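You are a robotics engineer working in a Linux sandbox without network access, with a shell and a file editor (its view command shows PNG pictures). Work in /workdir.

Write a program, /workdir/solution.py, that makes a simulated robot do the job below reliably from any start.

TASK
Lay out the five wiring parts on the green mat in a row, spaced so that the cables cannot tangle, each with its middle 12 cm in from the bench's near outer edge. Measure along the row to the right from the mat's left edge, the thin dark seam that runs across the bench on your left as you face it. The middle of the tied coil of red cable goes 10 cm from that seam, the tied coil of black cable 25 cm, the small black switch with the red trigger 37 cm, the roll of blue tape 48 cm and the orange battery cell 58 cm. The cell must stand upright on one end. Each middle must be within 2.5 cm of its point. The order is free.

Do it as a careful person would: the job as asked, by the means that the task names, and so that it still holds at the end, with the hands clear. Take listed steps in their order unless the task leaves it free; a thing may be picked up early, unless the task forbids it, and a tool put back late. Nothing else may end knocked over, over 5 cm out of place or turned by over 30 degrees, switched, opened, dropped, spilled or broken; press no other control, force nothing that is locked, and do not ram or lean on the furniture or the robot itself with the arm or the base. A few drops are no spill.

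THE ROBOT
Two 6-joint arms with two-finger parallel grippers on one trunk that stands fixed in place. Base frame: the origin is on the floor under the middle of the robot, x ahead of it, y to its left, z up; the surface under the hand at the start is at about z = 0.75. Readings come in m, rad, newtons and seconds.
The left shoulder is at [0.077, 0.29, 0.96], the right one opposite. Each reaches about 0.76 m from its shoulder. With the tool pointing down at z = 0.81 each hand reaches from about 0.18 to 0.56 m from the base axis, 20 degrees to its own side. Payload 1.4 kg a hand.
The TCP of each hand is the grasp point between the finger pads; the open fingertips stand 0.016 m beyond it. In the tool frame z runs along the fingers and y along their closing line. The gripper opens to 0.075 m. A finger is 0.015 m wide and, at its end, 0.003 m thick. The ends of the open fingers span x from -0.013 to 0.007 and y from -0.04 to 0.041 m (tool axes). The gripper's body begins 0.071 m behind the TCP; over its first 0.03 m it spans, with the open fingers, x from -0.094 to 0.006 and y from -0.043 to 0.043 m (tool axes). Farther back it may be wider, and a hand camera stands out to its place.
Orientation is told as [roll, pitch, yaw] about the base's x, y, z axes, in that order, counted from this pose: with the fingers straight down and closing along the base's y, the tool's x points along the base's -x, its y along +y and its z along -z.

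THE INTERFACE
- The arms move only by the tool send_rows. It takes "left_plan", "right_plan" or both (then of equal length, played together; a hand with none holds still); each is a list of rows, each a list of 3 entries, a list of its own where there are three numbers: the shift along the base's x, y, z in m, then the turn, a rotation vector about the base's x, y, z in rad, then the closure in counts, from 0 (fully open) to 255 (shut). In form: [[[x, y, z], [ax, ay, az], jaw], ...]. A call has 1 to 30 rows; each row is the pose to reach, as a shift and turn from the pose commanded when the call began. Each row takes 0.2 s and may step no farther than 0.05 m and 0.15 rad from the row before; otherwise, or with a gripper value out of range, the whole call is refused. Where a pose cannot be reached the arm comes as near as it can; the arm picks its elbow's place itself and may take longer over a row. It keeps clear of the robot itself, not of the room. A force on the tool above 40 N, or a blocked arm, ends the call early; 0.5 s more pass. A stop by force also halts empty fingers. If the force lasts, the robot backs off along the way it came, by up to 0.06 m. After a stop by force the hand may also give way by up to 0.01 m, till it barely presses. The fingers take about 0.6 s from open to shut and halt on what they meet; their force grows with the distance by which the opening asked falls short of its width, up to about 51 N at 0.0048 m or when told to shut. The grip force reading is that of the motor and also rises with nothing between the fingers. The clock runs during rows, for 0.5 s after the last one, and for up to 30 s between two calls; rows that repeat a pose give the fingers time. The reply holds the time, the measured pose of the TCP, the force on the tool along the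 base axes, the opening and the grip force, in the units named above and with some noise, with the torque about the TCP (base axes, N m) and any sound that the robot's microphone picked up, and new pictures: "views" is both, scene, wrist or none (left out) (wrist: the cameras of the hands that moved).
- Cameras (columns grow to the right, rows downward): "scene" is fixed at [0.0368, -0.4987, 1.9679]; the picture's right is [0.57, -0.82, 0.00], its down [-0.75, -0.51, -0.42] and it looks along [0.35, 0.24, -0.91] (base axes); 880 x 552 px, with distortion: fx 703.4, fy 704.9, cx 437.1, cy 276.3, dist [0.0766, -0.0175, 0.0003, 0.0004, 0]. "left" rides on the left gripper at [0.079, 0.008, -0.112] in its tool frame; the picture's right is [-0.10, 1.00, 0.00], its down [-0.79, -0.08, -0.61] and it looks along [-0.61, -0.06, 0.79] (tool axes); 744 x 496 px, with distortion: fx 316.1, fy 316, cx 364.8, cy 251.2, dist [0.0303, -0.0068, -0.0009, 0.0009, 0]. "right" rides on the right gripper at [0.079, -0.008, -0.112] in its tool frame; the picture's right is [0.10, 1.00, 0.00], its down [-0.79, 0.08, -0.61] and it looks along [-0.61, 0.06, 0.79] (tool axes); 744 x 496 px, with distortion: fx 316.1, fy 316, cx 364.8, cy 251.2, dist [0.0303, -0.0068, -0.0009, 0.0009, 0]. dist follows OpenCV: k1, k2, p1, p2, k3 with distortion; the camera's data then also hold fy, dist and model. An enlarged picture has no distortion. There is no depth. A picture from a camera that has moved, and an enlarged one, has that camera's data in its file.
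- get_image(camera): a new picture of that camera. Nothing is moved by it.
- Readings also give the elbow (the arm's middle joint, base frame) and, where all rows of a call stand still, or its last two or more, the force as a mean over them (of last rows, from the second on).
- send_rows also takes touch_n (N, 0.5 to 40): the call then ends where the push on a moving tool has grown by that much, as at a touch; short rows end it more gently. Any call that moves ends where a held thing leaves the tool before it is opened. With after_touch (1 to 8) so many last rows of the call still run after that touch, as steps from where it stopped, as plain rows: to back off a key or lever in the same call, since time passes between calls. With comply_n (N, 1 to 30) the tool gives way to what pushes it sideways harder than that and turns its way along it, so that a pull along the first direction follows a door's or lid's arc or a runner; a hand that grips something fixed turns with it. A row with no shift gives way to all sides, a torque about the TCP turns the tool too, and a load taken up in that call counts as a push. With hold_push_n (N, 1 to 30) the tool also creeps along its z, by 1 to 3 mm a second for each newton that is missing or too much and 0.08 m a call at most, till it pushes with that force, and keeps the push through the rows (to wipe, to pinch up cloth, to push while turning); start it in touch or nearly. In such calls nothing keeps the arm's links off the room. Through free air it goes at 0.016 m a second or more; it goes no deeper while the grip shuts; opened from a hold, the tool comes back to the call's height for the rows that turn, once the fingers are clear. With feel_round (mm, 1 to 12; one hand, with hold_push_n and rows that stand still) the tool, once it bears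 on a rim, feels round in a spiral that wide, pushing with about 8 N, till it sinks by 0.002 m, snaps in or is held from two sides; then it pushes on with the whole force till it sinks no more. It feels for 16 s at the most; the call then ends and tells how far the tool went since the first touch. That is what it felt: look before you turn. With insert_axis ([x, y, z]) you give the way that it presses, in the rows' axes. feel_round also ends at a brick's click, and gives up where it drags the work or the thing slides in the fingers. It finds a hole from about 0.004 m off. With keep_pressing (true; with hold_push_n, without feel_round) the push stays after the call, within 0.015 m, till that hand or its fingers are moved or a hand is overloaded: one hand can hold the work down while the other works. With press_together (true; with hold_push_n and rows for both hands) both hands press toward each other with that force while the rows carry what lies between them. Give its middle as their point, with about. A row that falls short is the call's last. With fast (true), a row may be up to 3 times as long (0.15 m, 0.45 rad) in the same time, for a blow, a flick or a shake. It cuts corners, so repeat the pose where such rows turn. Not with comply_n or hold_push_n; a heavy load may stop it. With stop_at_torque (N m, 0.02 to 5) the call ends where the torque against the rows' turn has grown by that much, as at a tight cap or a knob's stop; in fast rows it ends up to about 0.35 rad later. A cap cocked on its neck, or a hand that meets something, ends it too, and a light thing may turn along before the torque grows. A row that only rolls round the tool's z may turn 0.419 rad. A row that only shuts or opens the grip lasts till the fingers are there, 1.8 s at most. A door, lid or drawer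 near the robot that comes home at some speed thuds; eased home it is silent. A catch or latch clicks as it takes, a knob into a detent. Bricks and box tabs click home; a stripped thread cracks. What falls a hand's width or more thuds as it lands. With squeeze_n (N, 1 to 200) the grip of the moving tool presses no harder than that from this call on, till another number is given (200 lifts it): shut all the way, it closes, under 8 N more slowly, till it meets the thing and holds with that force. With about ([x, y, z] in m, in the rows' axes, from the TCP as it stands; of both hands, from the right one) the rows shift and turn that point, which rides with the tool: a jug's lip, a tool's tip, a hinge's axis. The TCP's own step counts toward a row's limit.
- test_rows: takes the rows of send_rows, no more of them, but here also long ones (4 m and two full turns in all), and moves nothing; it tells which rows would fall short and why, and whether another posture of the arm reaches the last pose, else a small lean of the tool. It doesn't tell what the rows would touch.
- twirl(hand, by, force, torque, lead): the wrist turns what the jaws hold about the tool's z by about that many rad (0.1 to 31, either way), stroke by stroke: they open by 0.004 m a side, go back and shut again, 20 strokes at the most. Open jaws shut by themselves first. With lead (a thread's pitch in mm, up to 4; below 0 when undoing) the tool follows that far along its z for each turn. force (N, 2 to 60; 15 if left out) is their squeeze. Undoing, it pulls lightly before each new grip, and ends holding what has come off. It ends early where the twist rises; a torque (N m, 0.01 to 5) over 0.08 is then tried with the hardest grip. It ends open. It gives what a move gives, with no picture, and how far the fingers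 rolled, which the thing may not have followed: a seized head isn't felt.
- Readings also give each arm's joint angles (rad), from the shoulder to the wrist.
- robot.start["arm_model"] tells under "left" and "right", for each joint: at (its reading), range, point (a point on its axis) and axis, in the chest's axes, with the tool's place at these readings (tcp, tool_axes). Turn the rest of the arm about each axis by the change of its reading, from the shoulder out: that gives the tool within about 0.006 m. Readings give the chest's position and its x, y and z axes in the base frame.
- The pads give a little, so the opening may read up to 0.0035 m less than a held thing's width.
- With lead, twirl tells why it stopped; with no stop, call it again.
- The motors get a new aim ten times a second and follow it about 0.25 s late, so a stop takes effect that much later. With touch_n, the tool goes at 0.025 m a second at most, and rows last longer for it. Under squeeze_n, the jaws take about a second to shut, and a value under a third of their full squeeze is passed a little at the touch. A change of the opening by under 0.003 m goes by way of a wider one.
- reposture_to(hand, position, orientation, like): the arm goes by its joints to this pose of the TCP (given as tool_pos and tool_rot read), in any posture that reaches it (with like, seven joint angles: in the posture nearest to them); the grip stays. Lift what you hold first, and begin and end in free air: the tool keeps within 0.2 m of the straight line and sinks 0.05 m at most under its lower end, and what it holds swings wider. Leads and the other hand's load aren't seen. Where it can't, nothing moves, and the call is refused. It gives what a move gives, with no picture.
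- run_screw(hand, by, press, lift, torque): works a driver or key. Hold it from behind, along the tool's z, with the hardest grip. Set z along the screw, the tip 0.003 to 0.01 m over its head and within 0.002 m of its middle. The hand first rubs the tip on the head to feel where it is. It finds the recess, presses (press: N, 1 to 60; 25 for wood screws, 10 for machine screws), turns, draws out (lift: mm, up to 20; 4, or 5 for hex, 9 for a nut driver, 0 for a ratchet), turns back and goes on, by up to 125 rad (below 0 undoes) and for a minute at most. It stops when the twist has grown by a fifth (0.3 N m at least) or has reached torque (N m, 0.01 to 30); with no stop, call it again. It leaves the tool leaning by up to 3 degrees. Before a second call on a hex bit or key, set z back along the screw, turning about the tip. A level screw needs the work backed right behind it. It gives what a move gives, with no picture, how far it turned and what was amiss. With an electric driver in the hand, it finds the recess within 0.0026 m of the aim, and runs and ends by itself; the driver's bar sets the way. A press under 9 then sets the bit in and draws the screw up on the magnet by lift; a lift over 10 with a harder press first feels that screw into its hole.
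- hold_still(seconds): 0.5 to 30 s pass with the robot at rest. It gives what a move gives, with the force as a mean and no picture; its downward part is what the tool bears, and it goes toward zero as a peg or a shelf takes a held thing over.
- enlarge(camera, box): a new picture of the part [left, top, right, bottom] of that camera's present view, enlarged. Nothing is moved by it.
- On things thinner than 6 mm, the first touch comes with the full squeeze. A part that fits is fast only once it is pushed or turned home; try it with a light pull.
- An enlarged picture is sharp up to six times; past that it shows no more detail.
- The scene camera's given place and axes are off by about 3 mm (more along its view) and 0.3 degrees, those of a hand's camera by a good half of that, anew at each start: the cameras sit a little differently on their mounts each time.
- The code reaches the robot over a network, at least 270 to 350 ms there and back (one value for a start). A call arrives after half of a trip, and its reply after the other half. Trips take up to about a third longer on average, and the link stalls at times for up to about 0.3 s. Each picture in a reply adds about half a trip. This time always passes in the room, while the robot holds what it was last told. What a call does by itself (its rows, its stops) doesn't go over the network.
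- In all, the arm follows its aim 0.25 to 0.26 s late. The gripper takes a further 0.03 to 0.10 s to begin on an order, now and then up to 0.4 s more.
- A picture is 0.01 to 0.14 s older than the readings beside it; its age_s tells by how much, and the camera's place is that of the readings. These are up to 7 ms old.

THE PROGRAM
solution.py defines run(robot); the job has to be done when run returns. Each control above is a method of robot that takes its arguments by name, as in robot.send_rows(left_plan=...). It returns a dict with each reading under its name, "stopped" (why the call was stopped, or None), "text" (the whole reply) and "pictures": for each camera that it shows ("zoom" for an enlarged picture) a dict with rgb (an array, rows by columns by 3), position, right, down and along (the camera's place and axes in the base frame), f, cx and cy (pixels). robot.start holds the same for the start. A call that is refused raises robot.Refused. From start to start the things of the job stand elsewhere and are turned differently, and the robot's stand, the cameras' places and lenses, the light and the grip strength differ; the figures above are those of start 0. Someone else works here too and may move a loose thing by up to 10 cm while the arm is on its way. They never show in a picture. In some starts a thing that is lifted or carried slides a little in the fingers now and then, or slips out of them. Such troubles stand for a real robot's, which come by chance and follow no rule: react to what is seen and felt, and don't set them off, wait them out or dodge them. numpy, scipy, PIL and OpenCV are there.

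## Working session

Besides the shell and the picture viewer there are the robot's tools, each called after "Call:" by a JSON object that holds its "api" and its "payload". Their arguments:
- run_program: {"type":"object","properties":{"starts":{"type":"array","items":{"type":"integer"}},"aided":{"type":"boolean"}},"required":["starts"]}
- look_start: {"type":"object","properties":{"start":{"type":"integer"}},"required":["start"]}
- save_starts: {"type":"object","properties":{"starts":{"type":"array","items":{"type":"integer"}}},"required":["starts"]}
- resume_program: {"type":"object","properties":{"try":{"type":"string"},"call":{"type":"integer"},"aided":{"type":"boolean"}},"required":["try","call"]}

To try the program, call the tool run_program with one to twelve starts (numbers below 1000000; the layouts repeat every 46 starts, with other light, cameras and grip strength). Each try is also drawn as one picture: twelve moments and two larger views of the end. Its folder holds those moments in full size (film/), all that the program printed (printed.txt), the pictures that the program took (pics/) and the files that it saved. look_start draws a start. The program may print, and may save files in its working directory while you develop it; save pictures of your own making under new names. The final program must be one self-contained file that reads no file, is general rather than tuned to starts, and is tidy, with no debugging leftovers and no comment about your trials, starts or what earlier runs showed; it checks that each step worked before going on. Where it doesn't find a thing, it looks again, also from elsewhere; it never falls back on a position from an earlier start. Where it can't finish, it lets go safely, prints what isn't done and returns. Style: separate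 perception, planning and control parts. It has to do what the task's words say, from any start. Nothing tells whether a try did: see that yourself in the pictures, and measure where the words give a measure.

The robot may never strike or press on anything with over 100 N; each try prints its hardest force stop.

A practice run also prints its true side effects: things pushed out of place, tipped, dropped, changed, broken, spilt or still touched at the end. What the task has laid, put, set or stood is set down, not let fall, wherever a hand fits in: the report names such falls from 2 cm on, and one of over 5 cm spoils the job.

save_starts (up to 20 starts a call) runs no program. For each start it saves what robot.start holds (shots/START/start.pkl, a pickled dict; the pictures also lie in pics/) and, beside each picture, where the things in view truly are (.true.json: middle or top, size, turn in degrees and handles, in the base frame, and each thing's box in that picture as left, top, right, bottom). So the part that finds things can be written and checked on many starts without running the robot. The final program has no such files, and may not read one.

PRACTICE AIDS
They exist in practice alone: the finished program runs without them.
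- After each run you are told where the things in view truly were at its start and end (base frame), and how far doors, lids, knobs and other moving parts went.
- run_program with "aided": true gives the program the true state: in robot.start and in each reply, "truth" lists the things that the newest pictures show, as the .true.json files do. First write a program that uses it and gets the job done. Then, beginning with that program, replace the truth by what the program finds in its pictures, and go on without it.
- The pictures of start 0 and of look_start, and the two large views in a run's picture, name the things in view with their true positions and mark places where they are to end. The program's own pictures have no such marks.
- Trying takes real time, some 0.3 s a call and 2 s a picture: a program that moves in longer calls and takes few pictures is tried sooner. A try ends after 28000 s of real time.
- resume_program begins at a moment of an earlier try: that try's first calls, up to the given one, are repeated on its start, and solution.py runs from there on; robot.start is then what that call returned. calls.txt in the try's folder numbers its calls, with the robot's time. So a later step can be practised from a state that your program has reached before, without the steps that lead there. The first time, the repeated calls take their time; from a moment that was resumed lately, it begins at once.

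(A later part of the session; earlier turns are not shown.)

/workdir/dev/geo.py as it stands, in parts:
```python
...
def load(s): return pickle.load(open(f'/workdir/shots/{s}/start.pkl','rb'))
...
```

```bash
cd /workdir; ls -la . dev runs; cat dev/head.py
```

```text
.:
total 40
drwxr-xr-x  7 agent agent 4096 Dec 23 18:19 .
drwxr-xr-x 22 root  root  4096 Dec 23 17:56 ..
drwxr-xr-x  2 agent agent 4096 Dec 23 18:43 dev
drwxr-xr-x  2 agent agent 4096 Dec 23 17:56 pics
drwxr-xr-x 11 agent agent 4096 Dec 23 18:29 runs
drwxr-xr-x 22 agent agent 4096 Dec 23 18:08 shots
-rw-r--r--  1 agent agent 5576 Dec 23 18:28 solution.py
drwxr-xr-x  3 agent agent 4096 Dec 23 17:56 start0

dev:
total 11400
drwxr-xr-x 2 agent agent    4096 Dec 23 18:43 .
drwxr-xr-x 7 agent agent    4096 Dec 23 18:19 ..
-rw-r--r-- 1 agent agent     748 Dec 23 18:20 e1.py
-rw-r--r-- 1 agent agent     951 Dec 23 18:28 e2.py
-rw-r--r-- 1 agent agent    1315 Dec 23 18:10 geo.py
-rw-r--r-- 1 agent agent    5598 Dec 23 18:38 head.py
-rw-r--r-- 1 agent agent    2383 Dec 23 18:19 kin.py
-rw-r--r-- 1 agent agent  630542 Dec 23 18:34 m_left.png
-rw-r--r-- 1 agent agent  642275 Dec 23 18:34 m_right.png
-rw-r--r-- 1 agent agent    2255 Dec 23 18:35 mot.py
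-rw-r--r-- 1 agent agent  353016 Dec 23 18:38 obs.pkl
-rw-r--r-- 1 agent agent    6501 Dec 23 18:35 per.py
-rw-r--r-- 1 agent agent   14437 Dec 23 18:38 perception.py
-rw-r--r-- 1 agent agent 2978532 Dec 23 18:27 s1.png
-rw-r--r-- 1 agent agent 2776266 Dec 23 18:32 s2.png
-rw-r--r-- 1 agent agent     697 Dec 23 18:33 seg.py
-rw-r--r-- 1 agent agent     545 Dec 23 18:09 sheet.py
-rw-r--r-- 1 agent agent 1003404 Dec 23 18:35 t1.png
-rw-r--r-- 1 agent agent     535 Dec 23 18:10 t1.py
-rw-r--r-- 1 agent agent    2374 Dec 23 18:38 t10.py
-rw-r--r-- 1 agent agent    1531 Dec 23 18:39 t11.py
-rw-r--r-- 1 agent agent    3599 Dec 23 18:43 t12.py
-rw-r--r-- 1 agent agent 3155578 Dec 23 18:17 t2.png
-rw-r--r-- 1 agent agent     668 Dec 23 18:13 t2.py
-rw-r--r-- 1 agent agent     500 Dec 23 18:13 t3.py
-rw-r--r-- 1 agent agent     648 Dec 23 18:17 t4.py
-rw-r--r-- 1 agent agent     795 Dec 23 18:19 t5.py
-rw-r--r-- 1 agent agent    1325 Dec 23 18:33 t6.py
-rw-r--r-- 1 agent agent    1292 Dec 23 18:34 t7.py
-rw-r--r-- 1 agent agent    1477 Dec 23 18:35 t8.py
-rw-r--r-- 1 agent agent    1725 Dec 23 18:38 t9.py
-rw-r--r-- 1 agent agent     730 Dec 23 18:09 tab.py

runs:
total 44
drwxr-xr-x 11 agent agent 4096 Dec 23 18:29 .
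drwxr-xr-x  7 agent agent 4096 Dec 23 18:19 ..
drwxr-xr-x  3 agent agent 4096 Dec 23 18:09 002_start1
drwxr-xr-x  4 agent agent 4096 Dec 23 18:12 003_start0
drwxr-xr-x  4 agent agent 4096 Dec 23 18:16 004_start18
drwxr-xr-x  4 agent agent 4096 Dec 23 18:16 004_start5
drwxr-xr-x  4 agent agent 4096 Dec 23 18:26 005_start0
drwxr-xr-x  4 agent agent 4096 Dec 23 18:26 005_start13
drwxr-xr-x  4 agent agent 4096 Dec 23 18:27 005_start2
drwxr-xr-x  4 agent agent 4096 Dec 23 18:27 005_start8
drwxr-xr-x  4 agent agent 4096 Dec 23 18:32 006_start0
from dataclasses import dataclass, field

import cv2
import numpy as np
from scipy.ndimage import uniform_filter1d
from scipy.spatial.transform import Rotation

HANDS = ("left", "right")
MAT_Z = 0.75
UP = np.array([0.0, 0.0, 1.0])
DOWN_POSE = np.diag([-1.0, 1.0, -1.0])

# ----------------------------------------------------------------------------
# Small geometry helpers
# ----------------------------------------------------------------------------


def unit(vectors):
    vectors = np.asarray(vectors, float)
    return vectors / np.maximum(np.linalg.norm(vectors, axis=-1, keepdims=True), 1e-12)


def ramp(values, zero, one):
    return np.clip((values - zero) / (one - zero), 0, 1)


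def wrap(angle, period=2 * np.pi):
    return (angle + period / 2) % period - period / 2


def yaw_matrix(angle):
    c, s = np.cos(angle), np.sin(angle)
    return np.array([[c, -s, 0], [s, c, 0], [0, 0, 1.0]])


def frame_along(direction, down):
    """Camera axes (as columns) that look along a direction."""
    z = unit(direction)
    x = unit(np.cross(down, z))
    return np.stack([x, np.cross(z, x), z], 1)


def meet_height(origin, through, height):
    """Where the line from origin through a point reaches a height."""
    return origin + (through - origin) * (height - origin[2]) / (through[2] - origin[2])


def round_kernel(diameter):
    size = int(diameter) | 1
    return cv2.getStructuringElement(cv2.MORPH_ELLIPSE, (size, size))


def climb(score, start, steps, rounds=5):
    """Maximise a score by pattern search with halving steps."""
    best, steps = np.array(start, float), np.array(steps, float)
    top = score(best)
    for _ in range(rounds):
        for _ in range(6):
            before = top
            for move in np.diag(steps)[steps != 0]:
                for trial in (best + move, best - move):
                    value = score(trial)
                    if value > top:
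                        best, top = trial, value
                        break
            if top == before:
                break
        steps = steps / 2
    return best


def box(xs, ys, zs):
    return np.array([(x, y, z) for x in xs for y in ys for z in zs], float)


def disc(radius, height, corners=16):
    angles = np.linspace(0, 2 * np.pi, corners, endpoint=False)
    return np.stack([radius * np.cos(angles), radius * np.sin(angles), np.full(corners, float(height))], 1)


def ellipse(a, b, angles):
    """Points of a level ellipse and the outward normals there."""
    c, s, zero = np.cos(angles), np.sin(angles), np.zeros_like(angles)
    return np.stack([a * c, b * s, zero], -1), unit(np.stack([b * c, a * s, zero], -1))


# ----------------------------------------------------------------------------
# The job: the parts, their points and the bench's landmarks
# ----------------------------------------------------------------------------

ROW_DEPTH = 0.12
CELL_RADIUS = 0.009
TRIGGER = np.array([0.033, 0.003, 0.0])
LOOP_DIAMETER = 0.105
COLOURED, BODY, LABEL = 1, 2, 3


@dataclass
class Layer:
    """Convex pieces of a part that are painted alike; depth_point sets the order of painting."""
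    paint: int
    pieces: np.ndarray
    depth_point: tuple = (0.0, 0.0, 0.0)


@dataclass
class Part:
    name: str
    colour: str
    from_seam: float
    height: float
    radius: float
    spot_size: float
    layers: list
    wall: tuple = None
    directed: bool = False
    labelled: bool = False
    topples: bool = False

    def centre_height(self, lying):
        return CELL_RADIUS if lying else self.height / 2


def part_axes(yaw, lying):
    """A part's own axes; a lying cell has its length along the yaw."""
    return yaw_matrix(yaw) @ np.array([[0, 0, 1.0], [0, 1, 0], [-1, 0, 0]]) if lying else yaw_matrix(yaw)


def coil_layers(a, b):
    points, normals = ellipse(a, b, np.linspace(0, 2 * np.pi, 21))
    section = np.array([(out * side, up * end) for out, up in ((0.0062, 0.008), (0.002, 0.0125))
                        for side in (-1, 1) for end in (-1, 1)])
    rings = points[:, None] + normals[:, None] * section[:, :1] + UP * section[:, 1:]
    return [Layer(COLOURED, np.concatenate([rings[:-1], rings[1:]], 1))]


def drum_layers(radius, height, bare_radius):
    """A coloured cylinder whose ends are bare in the middle."""
    ends = [Layer(0, disc(bare_radius, z)[None], (0, 0, z)) for z in (-height / 2, height / 2)]
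    return [Layer(COLOURED, np.vstack([disc(radius, -height / 2), disc(radius, height / 2)])[None])] + ends


SWITCH_LAYERS = [
    Layer(BODY, box((-0.017, 0.017), (-0.021, 0.021), (-0.009, 0.009))[None]),
    Layer(LABEL, box((-0.0124, 0.0084), (-0.0078, 0.017), (0.0102,))[None], (0, 0, 0.01)),
    Layer(COLOURED, TRIGGER + np.vstack([box((-0.0065, 0.0065), (-0.011, 0.011), (-0.003, 0.003)),
                                         box((-0.003, 0.003), (-0.015, 0.015), (-0.003, 0.003)),
                                         box((-0.003, 0.003), (-0.011, 0.011), (-0.0065, 0.0065))])[None], TRIGGER)]

RED = Part("red coil", "red", 0.10, 0.030, 0.064, 0.08, coil_layers(0.055, 0.028), (0.055, 0.028), directed=True)
BLACK = Part("black coil", "black", 0.25, 0.030, 0.057, 0.075, coil_layers(0.048, 0.0255), (0.048, 0.0255),
             directed=True)
SWITCH = Part("switch", "red", 0.37, 0.018, 0.042, 0.018, SWITCH_LAYERS, directed=True, labelled=True)
TAPE = Part("tape", "blue", 0.48, 0.020, 0.046, 0.08, drum_layers(0.045, 0.02, 0.032), (0.0375, 0.0375))
CELL = Part("cell", "orange", 0.58, 0.065, 0.034, 0.025, drum_layers(CELL_RADIUS, 0.065, 0.007), topples=True)
PARTS = (RED, BLACK, SWITCH, TAPE, CELL)
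```

```bash
cd /workdir; cat dev/perception.py
```

```text
# ----------------------------------------------------------------------------
# Perception
# ----------------------------------------------------------------------------

# Pixels that the open gripper may cover in the left hand's camera; the right one sees it mirrored.
GRIPPER_OUTLINE = np.array([
    (278, 205), (297, 226), (297, 385), (362, 385), (362, 345), (450, 338), (436, 225), (446, 190), (458, 192),
    (492, 230), (582, 292), (645, 362), (560, 496), (195, 496), (120, 358), (150, 326), (246, 246)])


def colour_maps(rgb, usable):
    """Per-pixel evidence, 0 to 1, for each part's colour; also lightness and green tint."""
    rgb = rgb.astype(np.float32)
    r, g, b = cv2.split(cv2.GaussianBlur(rgb, (0, 0), 0.7))
    warm = (r - np.maximum(g, b)) / (r + 25)
    yellow = (g - b) / (np.abs(r - b) + 8)
    maps = {
        "red": ramp(warm, 0.2, 0.42) * ramp(yellow, 0.2, 0.1),
        "orange": ramp((r - b) / (r + 25), 0.3, 0.55) * ramp(yellow, 0.12, 0.22) * ramp(yellow, 0.72, 0.6),
        "blue": ramp((b - np.maximum(g, r)) / (b + 12), 0.12, 0.28),
        "light": (r + g + b) / 3,
    }
    sharp_tint = g - (r + b) / 2
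    r, g, b = cv2.split(cv2.GaussianBlur(rgb, (0, 0), 1.0))
    tint = g - (r + b) / 2
    mat = (tint > 0.15 * g + 2) & (usable > 0)
    mat_tint, mat_level = (float(np.median(tint[mat])), float(np.median(g[mat]))) if mat.sum() > 500 else (18., 60.)
    dark = ramp(np.maximum(np.maximum(r, g), b), mat_level, 0.75 * mat_level)
    maps["black"] = ramp(tint, 0.5 * mat_tint, 0.2 * mat_tint) * dark * ramp(warm, 0.25, 0.12) * (1 - maps["blue"])
    maps["mat"] = ramp(tint, 0.15 * mat_tint, 0.4 * mat_tint)
    maps["tint"] = sharp_tint / mat_tint
    return maps


class Picture:
    """A camera picture with its colour evidence and the camera's pose."""

    def __init__(self, camera, data, hidden=()):
        self.camera = camera
        self.rgb = np.asarray(data["rgb"])
        self.position = np.array(data["position"], float)
        self.axes = Rotation.from_matrix(np.stack([data["right"], data["down"], data["along"]], 1)).as_matrix()
        self.lens = np.array([[data["f"], 0, data["cx"]], [0, data.get("fy", data["f"]), data["cy"]], [0, 0, 1.]])
        self.distortion = np.array(data.get("dist", np.zeros(5)), float)
        self.usable = np.ones(self.rgb.shape[:2], np.float32)
        if camera in HANDS:
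            outline = GRIPPER_OUTLINE if camera == "left" else GRIPPER_OUTLINE * [-1, 1] + [730, 0]
            cv2.fillPoly(self.usable, [outline.astype(np.int32)], 0)
        for centre, radius in hidden:
            self.hide_ball(centre, radius)
        self.maps = colour_maps(self.rgb, self.usable)

    def hide_ball(self, centre, radius):
        """Mark the pixels that a ball covers as unusable."""
        ray = centre - self.position
        if ray @ self.axes[:, 2] < max(0.4 * np.linalg.norm(ray), radius + 0.02):
            return
        rim = centre + disc(radius, 0) @ frame_along(ray, self.axes[:, 1]).T
        cv2.fillConvexPoly(self.usable, cv2.convexHull(self.project(rim).astype(np.int32)), 0)

    def project(self, points):
        local = (np.asarray(points, float) - self.position) @ self.axes
        depth = np.maximum(local[..., 2], 1e-6)
        x, y = np.clip(local[..., 0] / depth, -2, 2), np.clip(local[..., 1] / depth, -2, 2)
        r2 = np.minimum(x * x + y * y, 3)
        k1, k2, p1, p2, k3 = self.distortion
        gain = 1 + r2 * (k1 + r2 * (k2 + r2 * k3))
        u = (x * gain + 2 * p1 * x * y + p2 * (r2 + 2 * x * x)) * self.lens[0, 0] + self.lens[0, 2]
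        v = (y * gain + p1 * (r2 + 2 * y * y) + 2 * p2 * x * y) * self.lens[1, 1] + self.lens[1, 2]
        return np.stack([np.where(local[..., 2] > 0.01, u, -99), v], -1)

    def bearing(self, points):
        """Directions to points, in the camera's own axes."""
        return unit((np.asarray(points) - self.position) @ self.axes)

    def window(self, points):
        return Window(self, self.project(points))

    def top_view(self, xs, ys, height):
        x, y = np.meshgrid(xs, ys, indexing="ij")
        return self.window(np.stack([x, y, np.full_like(x, height)], -1))


class Window:
    """A picture's maps, resampled at a grid of pixels."""

    def __init__(self, picture, pixels):
        self.picture = picture
        self.u, self.v = np.moveaxis(pixels, -1, 0).astype(np.float32)
        self.usable = self.resample(picture.usable)

    def resample(self, image):
        return cv2.remap(image, self.u, self.v, cv2.INTER_LINEAR)

    def __getitem__(self, name):
        return self.resample(self.picture.maps[name])


@dataclass
class Sighting:
    """A part as one picture shows it."""
    centre: np.ndarray
    yaw: float
    lying: bool
    quality: float
    visible: float
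    scale: float

    @property
    def good(self):
        return self.quality > 0.55 and self.visible > 0.55 and 0.75 < self.scale < 1.3


class Matcher:
    """Fits a part's drawn outline to one picture, near a given place."""

    SIZE = 128

    def __init__(self, picture, part, place, lying=False):
        self.picture, self.part, self.lying = picture, part, lying
        self.start = np.array([place[0], place[1], MAT_Z + part.centre_height(lying)])
        ray = self.start - picture.position
        self.axes = frame_along(ray, picture.axes[:, 1])
        self.focal = self.SIZE / 2 * np.linalg.norm(ray) / (1.5 * part.radius)
        u, v = np.meshgrid(*[(np.arange(self.SIZE) - self.SIZE / 2) / self.focal] * 2)
        self.view = picture.window(picture.position + np.stack([u, v, np.ones_like(u)], -1) @ self.axes.T)
        self.colour = self.view[part.colour] * self.view.usable
        self.gain = cv2.GaussianBlur(self.colour - 0.5 * self.view.usable, (0, 0), 0.8)
        self.light, self.mat = self.view["light"], self.view["mat"]

    def centre(self, guess):
        ray = self.axes @ [guess[0], guess[1], 0] + self.start - self.picture.position
        return self.picture.position + ray * (self.start[2] - self.picture.position[2]) / min(ray[2], -1e-3)

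    def draw(self, guess):
        """Paint the part at a guess (two shifts across the view, yaw, scale), far pieces first."""
        turn = part_axes(guess[2], self.lying) * guess[3]
        offset = self.centre(guess) - self.picture.position
        layers = sorted(self.part.layers, key=lambda layer: -np.linalg.norm(turn @ layer.depth_point + offset))
        canvas = np.zeros((self.SIZE, self.SIZE), np.uint8)
        for layer in layers:
            local = (layer.pieces @ turn.T + offset) @ self.axes
            pixels = local[..., :2] / np.maximum(local[..., 2:], 0.01) * self.focal + self.SIZE / 2
            for piece in np.round(pixels * 16).astype(np.int32):
                cv2.fillConvexPoly(canvas, cv2.convexHull(piece), layer.paint, cv2.LINE_8, 4)
        return canvas

    def overlap(self, canvas):
        """Intersection over union of the part's colour, as drawn and as seen."""
        drawn = (canvas == COLOURED).astype(np.uint8)
        both = float((self.colour * drawn).sum())
        around = float((self.colour * cv2.dilate(drawn, np.ones((11, 11)))).sum())
        return both / (float((drawn * self.view.usable).sum()) + around - both + 1e-6)

    def label_match(self, canvas):
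        """How well a pale label on a dark body, neither of them green, explains the picture."""
        body = (canvas >= BODY) & (self.view.usable > 0.5)
        label = canvas[body] == LABEL
        if not 10 < label.sum() < body.sum() - 10:
            return 0.0
        light = self.light[body]
        contrast = (light[label].mean() - light.mean()) * np.sqrt(label.mean() / (1 - label.mean()))
        return float(contrast / (light.std() + 3) - 0.4 * self.mat[body].mean())

    def score(self, guess):
        canvas = self.draw(guess)
        if self.part.labelled:
            return 0.4 * self.overlap(canvas) + 0.6 * self.label_match(canvas)
        return cv2.sumElems(self.gain * canvas)[0]

    def fit(self, yaws):
        """Best match, starting from the best of the given yaws."""
        directed = self.part.directed or self.lying
        guess = max(([0, 0, yaw, 1] for yaw in (yaws if directed else [0.0])), key=self.score)
        guess = climb(self.score, guess, [0.006, 0.006, 0.2 * directed, 0.06])
        canvas = self.draw(guess)
        quality = self.score(guess) if self.part.labelled else self.overlap(canvas)
        visible = float(((canvas > 0) * self.view.usable).sum()) / max(np.count_nonzero(canvas), 1)
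        return Sighting(self.centre(guess), guess[2], self.lying, quality, visible, guess[3])


def colour_spots(picture, part, xs, ys, count=3):
    """Places where a patch of the part's colour and of about its size stands out in the top view."""
    view = picture.top_view(xs, ys, MAT_Z + part.centre_height(False))
    colour = view[part.colour] * view.usable
    cell = xs[1] - xs[0]
    width = part.spot_size / cell
    response = cv2.GaussianBlur(colour, (0, 0), 0.4 * width) - 0.9 * cv2.GaussianBlur(colour, (0, 0), 0.8 * width)
    spots = []
    for _ in range(count):
        _, peak, _, (j, i) = cv2.minMaxLoc(response)
        if peak < 0.06:
            break
        spots.append(np.array([xs[i], ys[j]]))
        cv2.circle(response, (j, i), int(max(0.6 * width, 0.03 / cell)), 0, -1)
    return spots


def match_at(picture, part, spot):
    """Fit the part to the patch of its colour at a spot."""
    if part.labelled:
        trials = [(spot - (yaw_matrix(yaw) @ TRIGGER)[:2], yaw) for yaw in np.arange(0, 2 * np.pi, np.pi / 10)]
        place, yaw = max(trials, key=lambda t: Matcher(picture, part, t[0]).score([0, 0, t[1], 1]))
        return Matcher(picture, part, place).fit([yaw])
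    yaws = np.arange(0, np.pi, np.pi / 8)
    found = Matcher(picture, part, spot).fit(yaws)
    if np.linalg.norm(found.centre[:2] - spot) > 0.012:
        found = Matcher(picture, part, found.centre).fit(yaws)
    if part.topples:
        fallen = Matcher(picture, part, meet_height(picture.position, found.centre, MAT_Z + CELL_RADIUS), True)
        fallen = fallen.fit(yaws)
        if fallen.good and fallen.quality > found.quality + 0.08:
            return fallen
    return found


def find_part(picture, part, xs, ys, allowed=lambda sighting: True):
    """The best sighting of a part in the region spanned by xs and ys, or None."""
    best = None
    for spot in colour_spots(picture, part, xs, ys):
        found = match_at(picture, part, spot)
        if found.good and allowed(found) and (best is None or found.quality > best.quality):
            best = found
            if best.quality > 0.72:
                break
    return best


def find_edge(picture, near, far):
    """Two points of the bench's near outer edge, where its pale strip ends, or None."""
    cell = 0.001
    xs, ys = np.arange(near - 0.08, far + 0.08, cell), np.arange(-0.8, 0.8, 0.008)
    view = picture.top_view(xs, ys, MAT_Z)
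    light, mat = np.log(view["light"] + 15), view["mat"]

    def band(image, start, end):
        """Mean over the rows from start to end, counted from each row."""
        return np.roll(uniform_filter1d(image, end - start, axis=0), -(start + end) // 2, 0)

    x, y = np.meshgrid(xs, ys, indexing="ij")
    distance = np.sqrt((x - picture.position[0]) ** 2 + (y - picture.position[1]) ** 2 +
                       (MAT_Z - picture.position[2]) ** 2)
    whole = (band(view.usable, -12, 26) > 0.99) & (distance < 0.0026 * picture.lens[0, 0])
    step = band(light, 0, 4) - band(light, -4, 0)
    strip = np.minimum(band(light, 3, 9) - band(light, -10, -4), 0.35 + band(light, 3, 9) - band(light, 18, 26))
    evidence = ramp(strip, 0.2, 0.6) * whole * (0.5 + band(mat, 18, 50) - band(mat, -30, -6))
    evidence[:30], evidence[-50:] = 0, 0

    columns = np.arange(len(ys))
    best = (0, None)
    for slope in np.arange(-0.2, 0.2, 0.005):
        shear = np.float32([[1, 0, 0], [slope * 0.008 / cell, 1, slope * ys[0] / cell]])
        votes = cv2.warpAffine(evidence.astype(np.float32), shear, evidence.shape[::-1],
                               flags=cv2.WARP_INVERSE_MAP | cv2.INTER_LINEAR).sum(1)
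        if votes.max() > best[0]:
            best = (votes.max(), votes.argmax() + slope * ys / cell)
    if best[0] < 15:
        return None
    rows = np.clip(np.round(best[1]).astype(int), 8, len(xs) - 9)
    columns = columns[evidence[rows, columns] > 0.3]
    around = rows[columns][None] + np.arange(-7, 8)[:, None]
    x = xs[rows[columns] - 7 + step[around, columns].argmax(0)] - cell / 2
    y = ys[columns]
    keep = np.ones(len(x), bool)
    for tolerance in (0.005, 0.003, 0.002):
        if keep.sum() < 12:
            return None
        line = np.polyfit(y[keep], x[keep], 1)
        keep = np.abs(np.polyval(line, y) - x) < tolerance
    if keep.sum() < 12:
        return None
    ends = np.percentile(y[keep], [15, 85])
    return np.stack([np.polyval(line, ends), ends, [MAT_Z, MAT_Z]], 1)


def find_loops(picture, xs, ys):
    """Middles of the flat loops of green wire that are wholly in view."""
    cell = xs[1] - xs[0]
    view = picture.top_view(xs, ys, MAT_Z + 0.002)
    ridge = cv2.morphologyEx(view["tint"], cv2.MORPH_TOPHAT, round_kernel(0.014 / cell))
    wire = ((ridge > 0.4) & (view["tint"] > 1.0) & (view.usable > 0.9)).astype(np.uint8)
    wire = cv2.morphologyEx(wire, cv2.MORPH_CLOSE, round_kernel(0.02 / cell))
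    wire = cv2.morphologyEx(wire, cv2.MORPH_OPEN, round_kernel(0.006 / cell))
    covered = np.maximum(1 - view.usable, np.maximum(view["red"], view["black"]))
    loops = []
    for contour in cv2.findContours(wire, cv2.RETR_EXTERNAL, cv2.CHAIN_APPROX_SIMPLE)[0]:
        hull = cv2.convexHull(contour)
        moments = cv2.moments(hull)
        diameter = 2 * cell * np.sqrt(moments["m00"] / np.pi)
        if not 0.75 * LOOP_DIAMETER < diameter < 1.3 * LOOP_DIAMETER:
            continue
        j, i = moments["m10"] / moments["m00"], moments["m01"] / moments["m00"]
        area = cv2.dilate(cv2.fillConvexPoly(np.zeros_like(wire), hull, 1), round_kernel(0.008 / cell))
        roundness = diameter / cell / 2 / cv2.minEnclosingCircle(hull)[1]
        at_border = area[0].any() or area[-1].any() or area[:, 0].any() or area[:, -1].any()
        if roundness > 0.8 and not at_border and covered[area > 0].mean() < 0.03:
            loops.append(np.array([xs[0] + i * cell, ys[0] + j * cell, MAT_Z + 0.002]))
    return loops
```

```bash
cd /workdir; cat dev/kin.py dev/mot.py dev/geo.py; cat dev/t9.py
```

```text
import numpy as np
from scipy.spatial.transform import Rotation
DOWN = np.diag([-1.0, 1.0, -1.0])
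def unit(v):
    v=np.asarray(v,float); return v/np.linalg.norm(v,axis=-1,keepdims=True)
def signed(a,b,ax):
    return np.arctan2(np.sum(np.cross(a,b)*ax,-1),np.sum(a*b,-1))
class Kin:
    def __init__(s,m,chest):
        s.at=np.array(m['at']); s.rng=np.array(m['range']); s.pt=np.array(m['point'])+chest; s.ax=np.array(m['axis'])
        s.tcp=np.array(m['tcp'])+chest; s.R=np.array(m['tool_axes']).T
        p,a=s.pt,s.ax
        t=np.linalg.lstsq(np.stack([a[5],-a[6]],1),p[6]-p[5],rcond=None)[0]
        s.W=p[5]+t[0]*a[5]
        s.off=s.R.T@(s.tcp-s.W)
        s.rad0=unit((p[1]-p[0])*[1,1,0]); s.rad0=unit((p[4]-p[0])*[1,1,0])
        s.r0=(p[1]-p[0])@s.rad0
        s.L=[np.linalg.norm(p[3]-p[1]),np.linalg.norm(p[4]-p[3]),np.linalg.norm(s.W-p[4])]
        s.ref=s.angles(s.tcp[None],s.R[None])[0][0]
        n=np.cross([0,0,1],s.rad0)
        l3=unit(s.W-p[4])
        s.sign=np.sign([a[0][2],a[1]@n,a[3]@n,a[4]@n,a[5]@np.cross(n,l3),a[6]@s.R[:,2]])
    def angles(s,P,R):
        W=P-R@s.off
        rad=unit((W-s.pt[0])*[1,1,0]); n=np.cross([0,0,1.],rad); z=R[:,:,2]
        l3=unit(z-n*np.sum(z*n,-1,keepdims=True))
        S=s.pt[0]*[1,1,0]+[0,0,s.pt[1][2]]+rad*s.r0
        V=W-s.L[2]*l3; d=V-S; D=np.linalg.norm(d,axis=-1)
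        L1,L2=s.L[:2]
        b=np.arccos(np.clip((L1**2+D**2-L2**2)/(2*L1*D),-1,1))[:,None]
        u=d/D[:,None]; l1=u*np.cos(b)-np.cross(n,u)*np.sin(b)
        E=S+L1*l1; l2=unit(V-E); a6=np.cross(n,l3)
        q=np.stack([np.arctan2(rad[:,1],rad[:,0]),signed(np.array([0,0,1.]),l1,n),signed(l1,l2,n),signed(l2,l3,n),signed(l3,z,a6),signed(-a6,-R[:,:,0],z)],1)
        return q,D,np.stack([S,E,V,W],1)
    def ik(s,P,R):
        q,D,J=s.angles(P,R); idx=[0,1,3,4,5,6]
        q=s.at[idx]+s.sign*((q-s.ref+np.pi)%(2*np.pi)-np.pi)
        m=np.minimum(q-s.rng[idx,0],s.rng[idx,1]-q)
        return q,m,s.L[0]+s.L[1]-D,J
    def fk(s,q):
        R=np.eye(3); t=np.zeros(3)
        for i in range(7):
            if i==2: continue
            Ri=Rotation.from_rotvec(s.ax[i]*(q[i]-s.at[i])).as_matrix()
            t=t+R@(s.pt[i]-Ri@s.pt[i]); R=R@Ri
        return R@s.tcp+t,R@s.R
def tool(az,tilt,roll):
    return Rotation.from_euler('z',az).as_matrix()@Rotation.from_euler('y',-tilt).as_matrix()@Rotation.from_euler('z',roll).as_matrix()@DOWN
import pickle, numpy as np
def pose(r,h):
    return np.array(r[h+'_tool_pos']),Rotation.from_euler('xyz',r[h+'_tool_rot']).as_matrix()@DOWN
class Bot:
    def __init__(s,robot):
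        s.robot=robot; s.r=robot.start; s.jaw={'left':0,'right':0}; s.log=[robot.start]
        s.kin={h:Kin(robot.start['arm_model'][h],np.array(robot.start['chest position'])) for h in s.jaw}
    def go(s,h,P,R=None,jaw=None,views='none',step=0.04,hold=1,**kw):
        p0,R0=pose(s.r,h); P=np.asarray(P,float); R=R0 if R is None else R
        if jaw is not None: s.jaw[h]=jaw
        d=P-p0; w=Rotation.from_matrix(R@R0.T).as_rotvec()
        n=int(max(np.ceil(np.linalg.norm(d)/step),np.ceil(np.linalg.norm(w)/0.12),1))
        rows=[[list(d*(i+1)/n),list(w*(i+1)/n),s.jaw[h]] for i in range(n)]
        rows+=[rows[-1]]*hold
        s.r=s.robot.send_rows(**{h+'_plan':rows[:30]},views=views,**kw); s.log.append(s.r)
        p1,R1=pose(s.r,h)
        s.note(h,'to',P.round(3),'err mm',((p1-P)*1000).round(1),'deg',np.degrees(Rotation.from_matrix(R1@R.T).as_rotvec()).round(1),'F',s.r[h+'_contact_force'],'w',s.r[h+'_grip_width'],s.r[h+'_grasp_force'],s.r['stopped'])
        return s.r
    def ok(s,h,P,R):
        q,m,sl,J=s.kin[h].ik(np.array(P)[None],R[None]); return m.min()>0.05 and sl[0]>0.006
    def save(s): pickle.dump(s.log,open('log.pkl','wb'))
    def note(s,*a):
        with open('note.txt','a') as f: print(*a,file=f)
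    def zoom(s,name,c,P,w):
        H,W=c['rgb'].shape[:2]; h=w*H/W
        u,v=proj(c,P); u=np.clip(u,w,W-w); v=np.clip(v,h,H-h)
        z=s.robot.enlarge(camera=name,box=[int(u-w),int(v-h),int(u+w),int(v+h)]); s.log.append(z); return z
def proj(c,P):
    P=np.asarray(P,float)-np.asarray(c['position'])
    z=P@np.asarray(c['along']); x=P@np.asarray(c['right'])/z; y=P@np.asarray(c['down'])/z
    k1,k2,p1,p2,k3=c['dist']; r2=x*x+y*y; g=1+k1*r2+k2*r2*r2
    return np.array([c['f']*x*g+c['cx'],c['f']*y*g+c['cy']])
def things(s):
    o={}
    for t in s['truth']:
        n={'trigger switch':'switch','lithium cell':'cell','masking tape':'tape'}.get(t['name'])
        if t['name']=='tied cable hank': n='red' if t['size'][0]>0.12 else 'black'
        if n: o[n]=(np.array(t['centre']),np.radians(t['yaw']),t.get('tilt'))
    return o
import numpy as np, cv2, pickle, json
def proj(c,P):
    P=np.asarray(P,float)-np.asarray(c['position'])
    z=P@np.asarray(c['along']); x=P@np.asarray(c['right'])/z; y=P@np.asarray(c['down'])/z
    d=c.get('dist')
    if d is not None:
        k1,k2,p1,p2,k3=d; r2=np.minimum(x*x+y*y,3); g=1+k1*r2+k2*r2*r2+k3*r2**3
        x,y=x*g+2*p1*x*y+p2*(r2+2*x*x),y*g+p1*(r2+2*y*y)+2*p2*x*y
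    u=c['f']*x+c['cx']; v=c.get('fy',c['f'])*y+c['cy']
    u=np.where(z>0,u,-1e4)
    return np.stack([u,v],-1)
def top(c,x0=0.15,x1=0.95,y0=-0.6,y1=0.7,res=0.001,z=0.75):
    xs=np.arange(x1,x0,-res); ys=np.arange(y1,y0,-res)
    X,Y=np.meshgrid(xs,ys,indexing='ij')
    uv=proj(c,np.stack([X,Y,np.full_like(X,z)],-1)).astype(np.float32)
    return cv2.remap(c['rgb'],uv[...,0],uv[...,1],cv2.INTER_CUBIC)
def load(s): return pickle.load(open(f'/workdir/shots/{s}/start.pkl','rb'))
def truth(s):
    th={}
    for c in ('scene','left','right'):
        for t in json.load(open(f'/workdir/shots/{s}/pics/000_{c}.true.json'))['things']:
            th[(t['name'],tuple(t.get('centre',t.get('top'))))]=t
    return list(th.values())
def loadpic(path):
    c=json.load(open(path.replace('.png','.json')))
    c={k:(np.array(v) if isinstance(v,list) else v) for k,v in c.items()}
    c['rgb']=cv2.imread(path)[...,::-1].copy(); return c
import pickle,sys,time
exec(open('head.py').read()+open('perception.py').read())
from mot import things
NM={'red':RED,'black':BLACK,'switch':SWITCH,'tape':TAPE,'cell':CELL}
out=[]; tiles=[]; t0=time.time()
for s in (0,2,8,13):
    L=pickle.load(open(f'../runs/005_start{s}/log.pkl','rb')); T=things(L[0])
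    m=[t for t in L[0]['truth'] if 'mat' in t['name']][0]['top']; ex=m[0]-.25; sy=m[1]+.581
    for k,r in enumerate(L):
        for cam,d in r['pictures'].items():
            p=Picture(cam,d); o=dict(s=s,k=k,cam=cam,pos=p.position,axes=p.axes,ex=ex,sy=sy,T=T,obs={},r={a:b for a,b in r.items() if a not in('pictures','truth')})
            for n,part in NM.items():
                c=T[n][0]; f=find_part(p,part,np.arange(c[0]-.13,c[0]+.13,.003),np.arange(c[1]-.13,c[1]+.13,.003))
                if f: o['obs'][n]=(p.bearing(f.centre),f.centre,f.yaw,f.quality,f.visible,f.scale,f.lying)
            e=find_edge(p,0.2,0.4); o['edge']=None if e is None else p.bearing(e); o['edgew']=e
            lo=find_loops(p,np.arange(ex,ex+.42,.0015),np.arange(sy-.1,sy+.42,.0015)); o['loops']=[(p.bearing(l),l) for l in lo]
            out.append(o)
print((time.time()-t0)/len(out)); pickle.dump(out,open('obs.pkl','wb'))
for n in NM:
    a=np.array([[*(o['obs'][n][1]-o['T'][n][0])[:2]*1000,np.degrees(wrap(o['obs'][n][2]-o['T'][n][1],np.pi if n!='switch' else 2*np.pi)),*o['obs'][n][3:]] for o in out if n in o['obs']],float)
    print(n,len(a),'\n',np.percentile(a,[0,10,50,90,100],axis=0).T.round(2).tolist())
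print('edges',sum(o['edge'] is not None for o in out),'loops',sum(len(o['loops']) for o in out),len(out))
print(np.round([(o['edgew'][:,0]-o['ex'])*1000 for o in out if o['edge'] is not None]).astype(int).tolist())
```

```bash
cd /workdir; cat dev/t12.py; python -c "
import pickle,numpy as np
s=pickle.load(open('shots/0/start.pkl','rb'))
print(s.keys())
import json
print(json.dumps(s['arm_model']['left']))
print({k:v for k,v in s['pictures']['left'].items() if k!='rgb'})
"; cat dev/tab.py; cd dev; python tab.py
```

```text
from t10 import *
import cv2
np.set_printoptions(precision=4)
LP={0:[],1:[],2:[]}; FK=[]
for s in (0,2,8,13):
    for h in('left','right'):
        k=Kin(load(s)['arm_model'][h],np.array([0,0,.96]))
        os_=[o for o in O if o['s']==s and o['cam']==h]
        for o in os_:
            o['tcp']=np.array(o['r'][h+'_tool_pos']); o['R']=Rotation.from_euler('xyz',o['r'][h+'_tool_rot']).as_matrix()@DOWN
            o['q']=np.array(o['r'][h+'_joint angles']); o['f0']=k.fk(o['q']); FK.append(o['f0'][0]-o['tcp'])
            o['e']=o['edge']; o['edge']=None
        def mE(x,o):
            q=o['q'].copy(); q[[0,1,3,4,5,6]]+=x[:6]; p,R=k.fk(q)
            D=R@o['f0'][1].T; M=Rotation.from_rotvec(o['R']@x[9:12]).as_matrix(); cam=o['pos']-o['tcp']
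            return Rotation.from_matrix(D@M).as_rotvec(),p-o['f0'][0]+x[6:9]+o['R']@x[12:15]+cam-M@cam
        pr=[.05]*6+[.02]*3+[.004]*3+[.003]*3
        f=lambda x:np.concatenate([res(o,*mE(x,o))/.002 for o in os_]+[x/pr])
        x=least_squares(f,np.zeros(len(pr)),loss='soft_l1').x; E=[]
        for o in os_:
            w,t=mE(x,o); D=Rotation.from_rotvec(w).as_matrix(); pos=o['tcp']+t+D@(o['pos']-o['tcp']); ax=D@o['axes']
            hit=lambda b,z:pos+(ax@b)*(z-pos[2])/(ax@b)[2]
            for b,_ in o['loops']:
                p=hit(b,.752)[:2]-[o['ex'],o['sy']]; i=np.argmin(np.linalg.norm(LOOPS-p,axis=1)); LP[i].append(p)
            if o['e'] is not None: E+=[hit(b,.75)[0]-o['ex'] for b in o['e']]
        print(s,h,'edge bias',np.percentile(E,[10,50,90]))
for i in LP: print(i,len(LP[i]),np.median(LP[i],0),np.std(LP[i],0))
print('fk err',np.abs(FK).max(0),np.std(FK,0))
# fingertips
exec(open('head.py').read()+open('perception.py').read())
from geo import truth
TP={'left':[],'right':[]}
for s in range(20):
    d=load(s)
    for h in TP:
        p=Picture(h,d['pictures'][h]); R=Rotation.from_euler('xyz',d[h+'_tool_rot']).as_matrix()@DOWN; t=np.array(d[h+'_tool_pos'])
        m=((p.maps['mat']<.5)&(p.maps['light']<70)).astype(np.uint8); m=cv2.morphologyEx(m,cv2.MORPH_OPEN,np.ones((1,3)))
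        row=[]
        for sg in(-1,1):
            u,v=p.project(t+R@[0.0,sg*.039,.016]).astype(int); w=m[v-25:v+30,u-25:u+25]
            n,lab,st,_=cv2.connectedComponentsWithStats(w); i=1+np.argmax(st[1:,4]); top=st[i,1]
            row+=[u-25+np.nonzero(lab[top+1:top+4]==i)[1].mean(),v-25+top]
        TP[h].append(row)
for h in TP:
    a=np.array(TP[h]); print(h,np.median(a,0),np.percentile(a,[10,90],axis=0).round(0).tolist())
    p=Picture(h,d['pictures'][h]); R=Rotation.from_euler('xyz',d[h+'_tool_rot']).as_matrix()@DOWN; t=np.array(d[h+'_tool_pos'])
    for uv in np.median(a,0).reshape(2,2):
        n=cv2.undistortPoints(uv.reshape(1,1,2),p.lens,p.distortion)[0,0]; r=R.T@p.axes@[*n,1]; c=R.T@(p.position-t); print(c,c+r*(.016-c[2])/r[2])
# shelf: lines in top views
A={'top':[],'bot':[]}
for s in (0,3,6,7,8,9,10,11,12,13,14,16,18,19,2):
    d=load(s); p=Picture('scene',d['pictures']['scene']); ex=[t for t in truth(s) if 'mat' in t['name']][0]['top'][0]-.25
    xs=np.arange(ex+.3,ex+.8,.001); v=p.top_view(xs,np.arange(-.55,-.35,.004),.75); l=np.median(v['light'],1); m=np.median(v['mat'],1)
    i=np.argmax(l[4:]-l[:-4])+2; j=i-5
    while j>0 and m[j]<.5: j-=1
    c=p.position
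    A['top'].append((c[0]-ex,c[2],xs[i]-ex))
    if c[0]-ex<.25 and s not in(0,3,7): A['bot'].append((c[0]-ex,c[2],xs[j]-ex))
for n,a in A.items():
    a=np.array(a); k=(a[:,2]-a[:,0])/(a[:,1]-.75); f=lambda x:a[:,0]+k*(a[:,1]-x[1])-x[0]
    r=least_squares(f,[.4,1.1],loss='cauchy',f_scale=.005); print(n,r.x,(r.fun*1000).round(0))
dict_keys(['stopped', 'text', 't', 'left_tool_pos', 'left_tool_rot', 'left_contact_force', 'left_moment', 'left_grip_width', 'left_grasp_force', 'left_joint angles', 'left_elbow', 'right_tool_pos', 'right_tool_rot', 'right_contact_force', 'right_moment', 'right_grip_width', 'right_grasp_force', 'right_joint angles', 'right_elbow', 'chest position', 'chest axes', 'pictures', 'arm_model'])
{"at": [0.52901, 0.26128, 0.0, 1.40708, 1.48911, 1.57778, 0.52412], "range": [[-2.58309, 3.01942], [-1.53589, 2.05949], [0.0, 0.0], [0.03491, 3.05433], [-1.53589, 1.53589], [0.03491, 3.10669], [-2.05949, 2.05949]], "point": [[0.06, 0.3, -0.0409], [0.0773, 0.2899, 0.0], [0.0773, 0.2899, 0.0], [0.1361, 0.2555, 0.255], [0.3517, 0.1295, 0.2909], [0.3848, 0.1102, 0.2163], [0.3503, 0.1306, 0.1816]], "axis": [[0.0, 0.0, -1.0], [0.5046, 0.8633, 0.0], [0.0, 0.0, 0.0], [0.5046, 0.8633, 0.0], [0.5046, 0.8633, 0.0], [0.8632, -0.5045, -0.0159], [0.0102, -0.0141, 0.9999]], "slides": [false, false, false, false, false, false, false], "tcp": [0.305, 0.1326, 0.0511], "tool_axes": [[-0.9999, 0.0047, 0.0103], [0.0049, 0.9999, 0.014], [-0.0102, 0.0141, -0.9999]]}
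{'position': array([0.2268, 0.1387, 1.1236]), 'right': array([0.1022, 0.9947, 0.0128]), 'down': array([ 0.7937, -0.0893,  0.6017]), 'along': array([ 0.5996, -0.0514, -0.7986]), 'f': 316.1, 'cx': 364.8, 'cy': 251.2, 'fy': 316.0, 'dist': array([ 0.0303, -0.0068, -0.0009,  0.0009,  0.    ]), 'model': 'radial', 'age_s': 0.025}
import json,pickle,sys,glob,os
import numpy as np
for s in sorted(int(os.path.basename(p)) for p in glob.glob('shots/*')):
    d=pickle.load(open(f'shots/{s}/start.pkl','rb'))
    th={}
    for c in ('scene','left','right'):
        for t in json.load(open(f'shots/{s}/pics/000_{c}.true.json'))['things']:
            th[(t['name'],tuple(t.get('centre',t.get('top'))))]=t
    p=d['pictures']['scene']
    print('==',s,'cam',p['position'],p['along'],p['f'],p['rgb'].shape,'chest',d['chest position'],d['pictures']['left']['f'],d['pictures']['left']['rgb'].shape)
    for (n,c),t in sorted(th.items()):
        if n in('controller board','switch trigger'): continue
        print('   ',n,c,t.get('size'),t.get('yaw'),t.get('tilt'))
```

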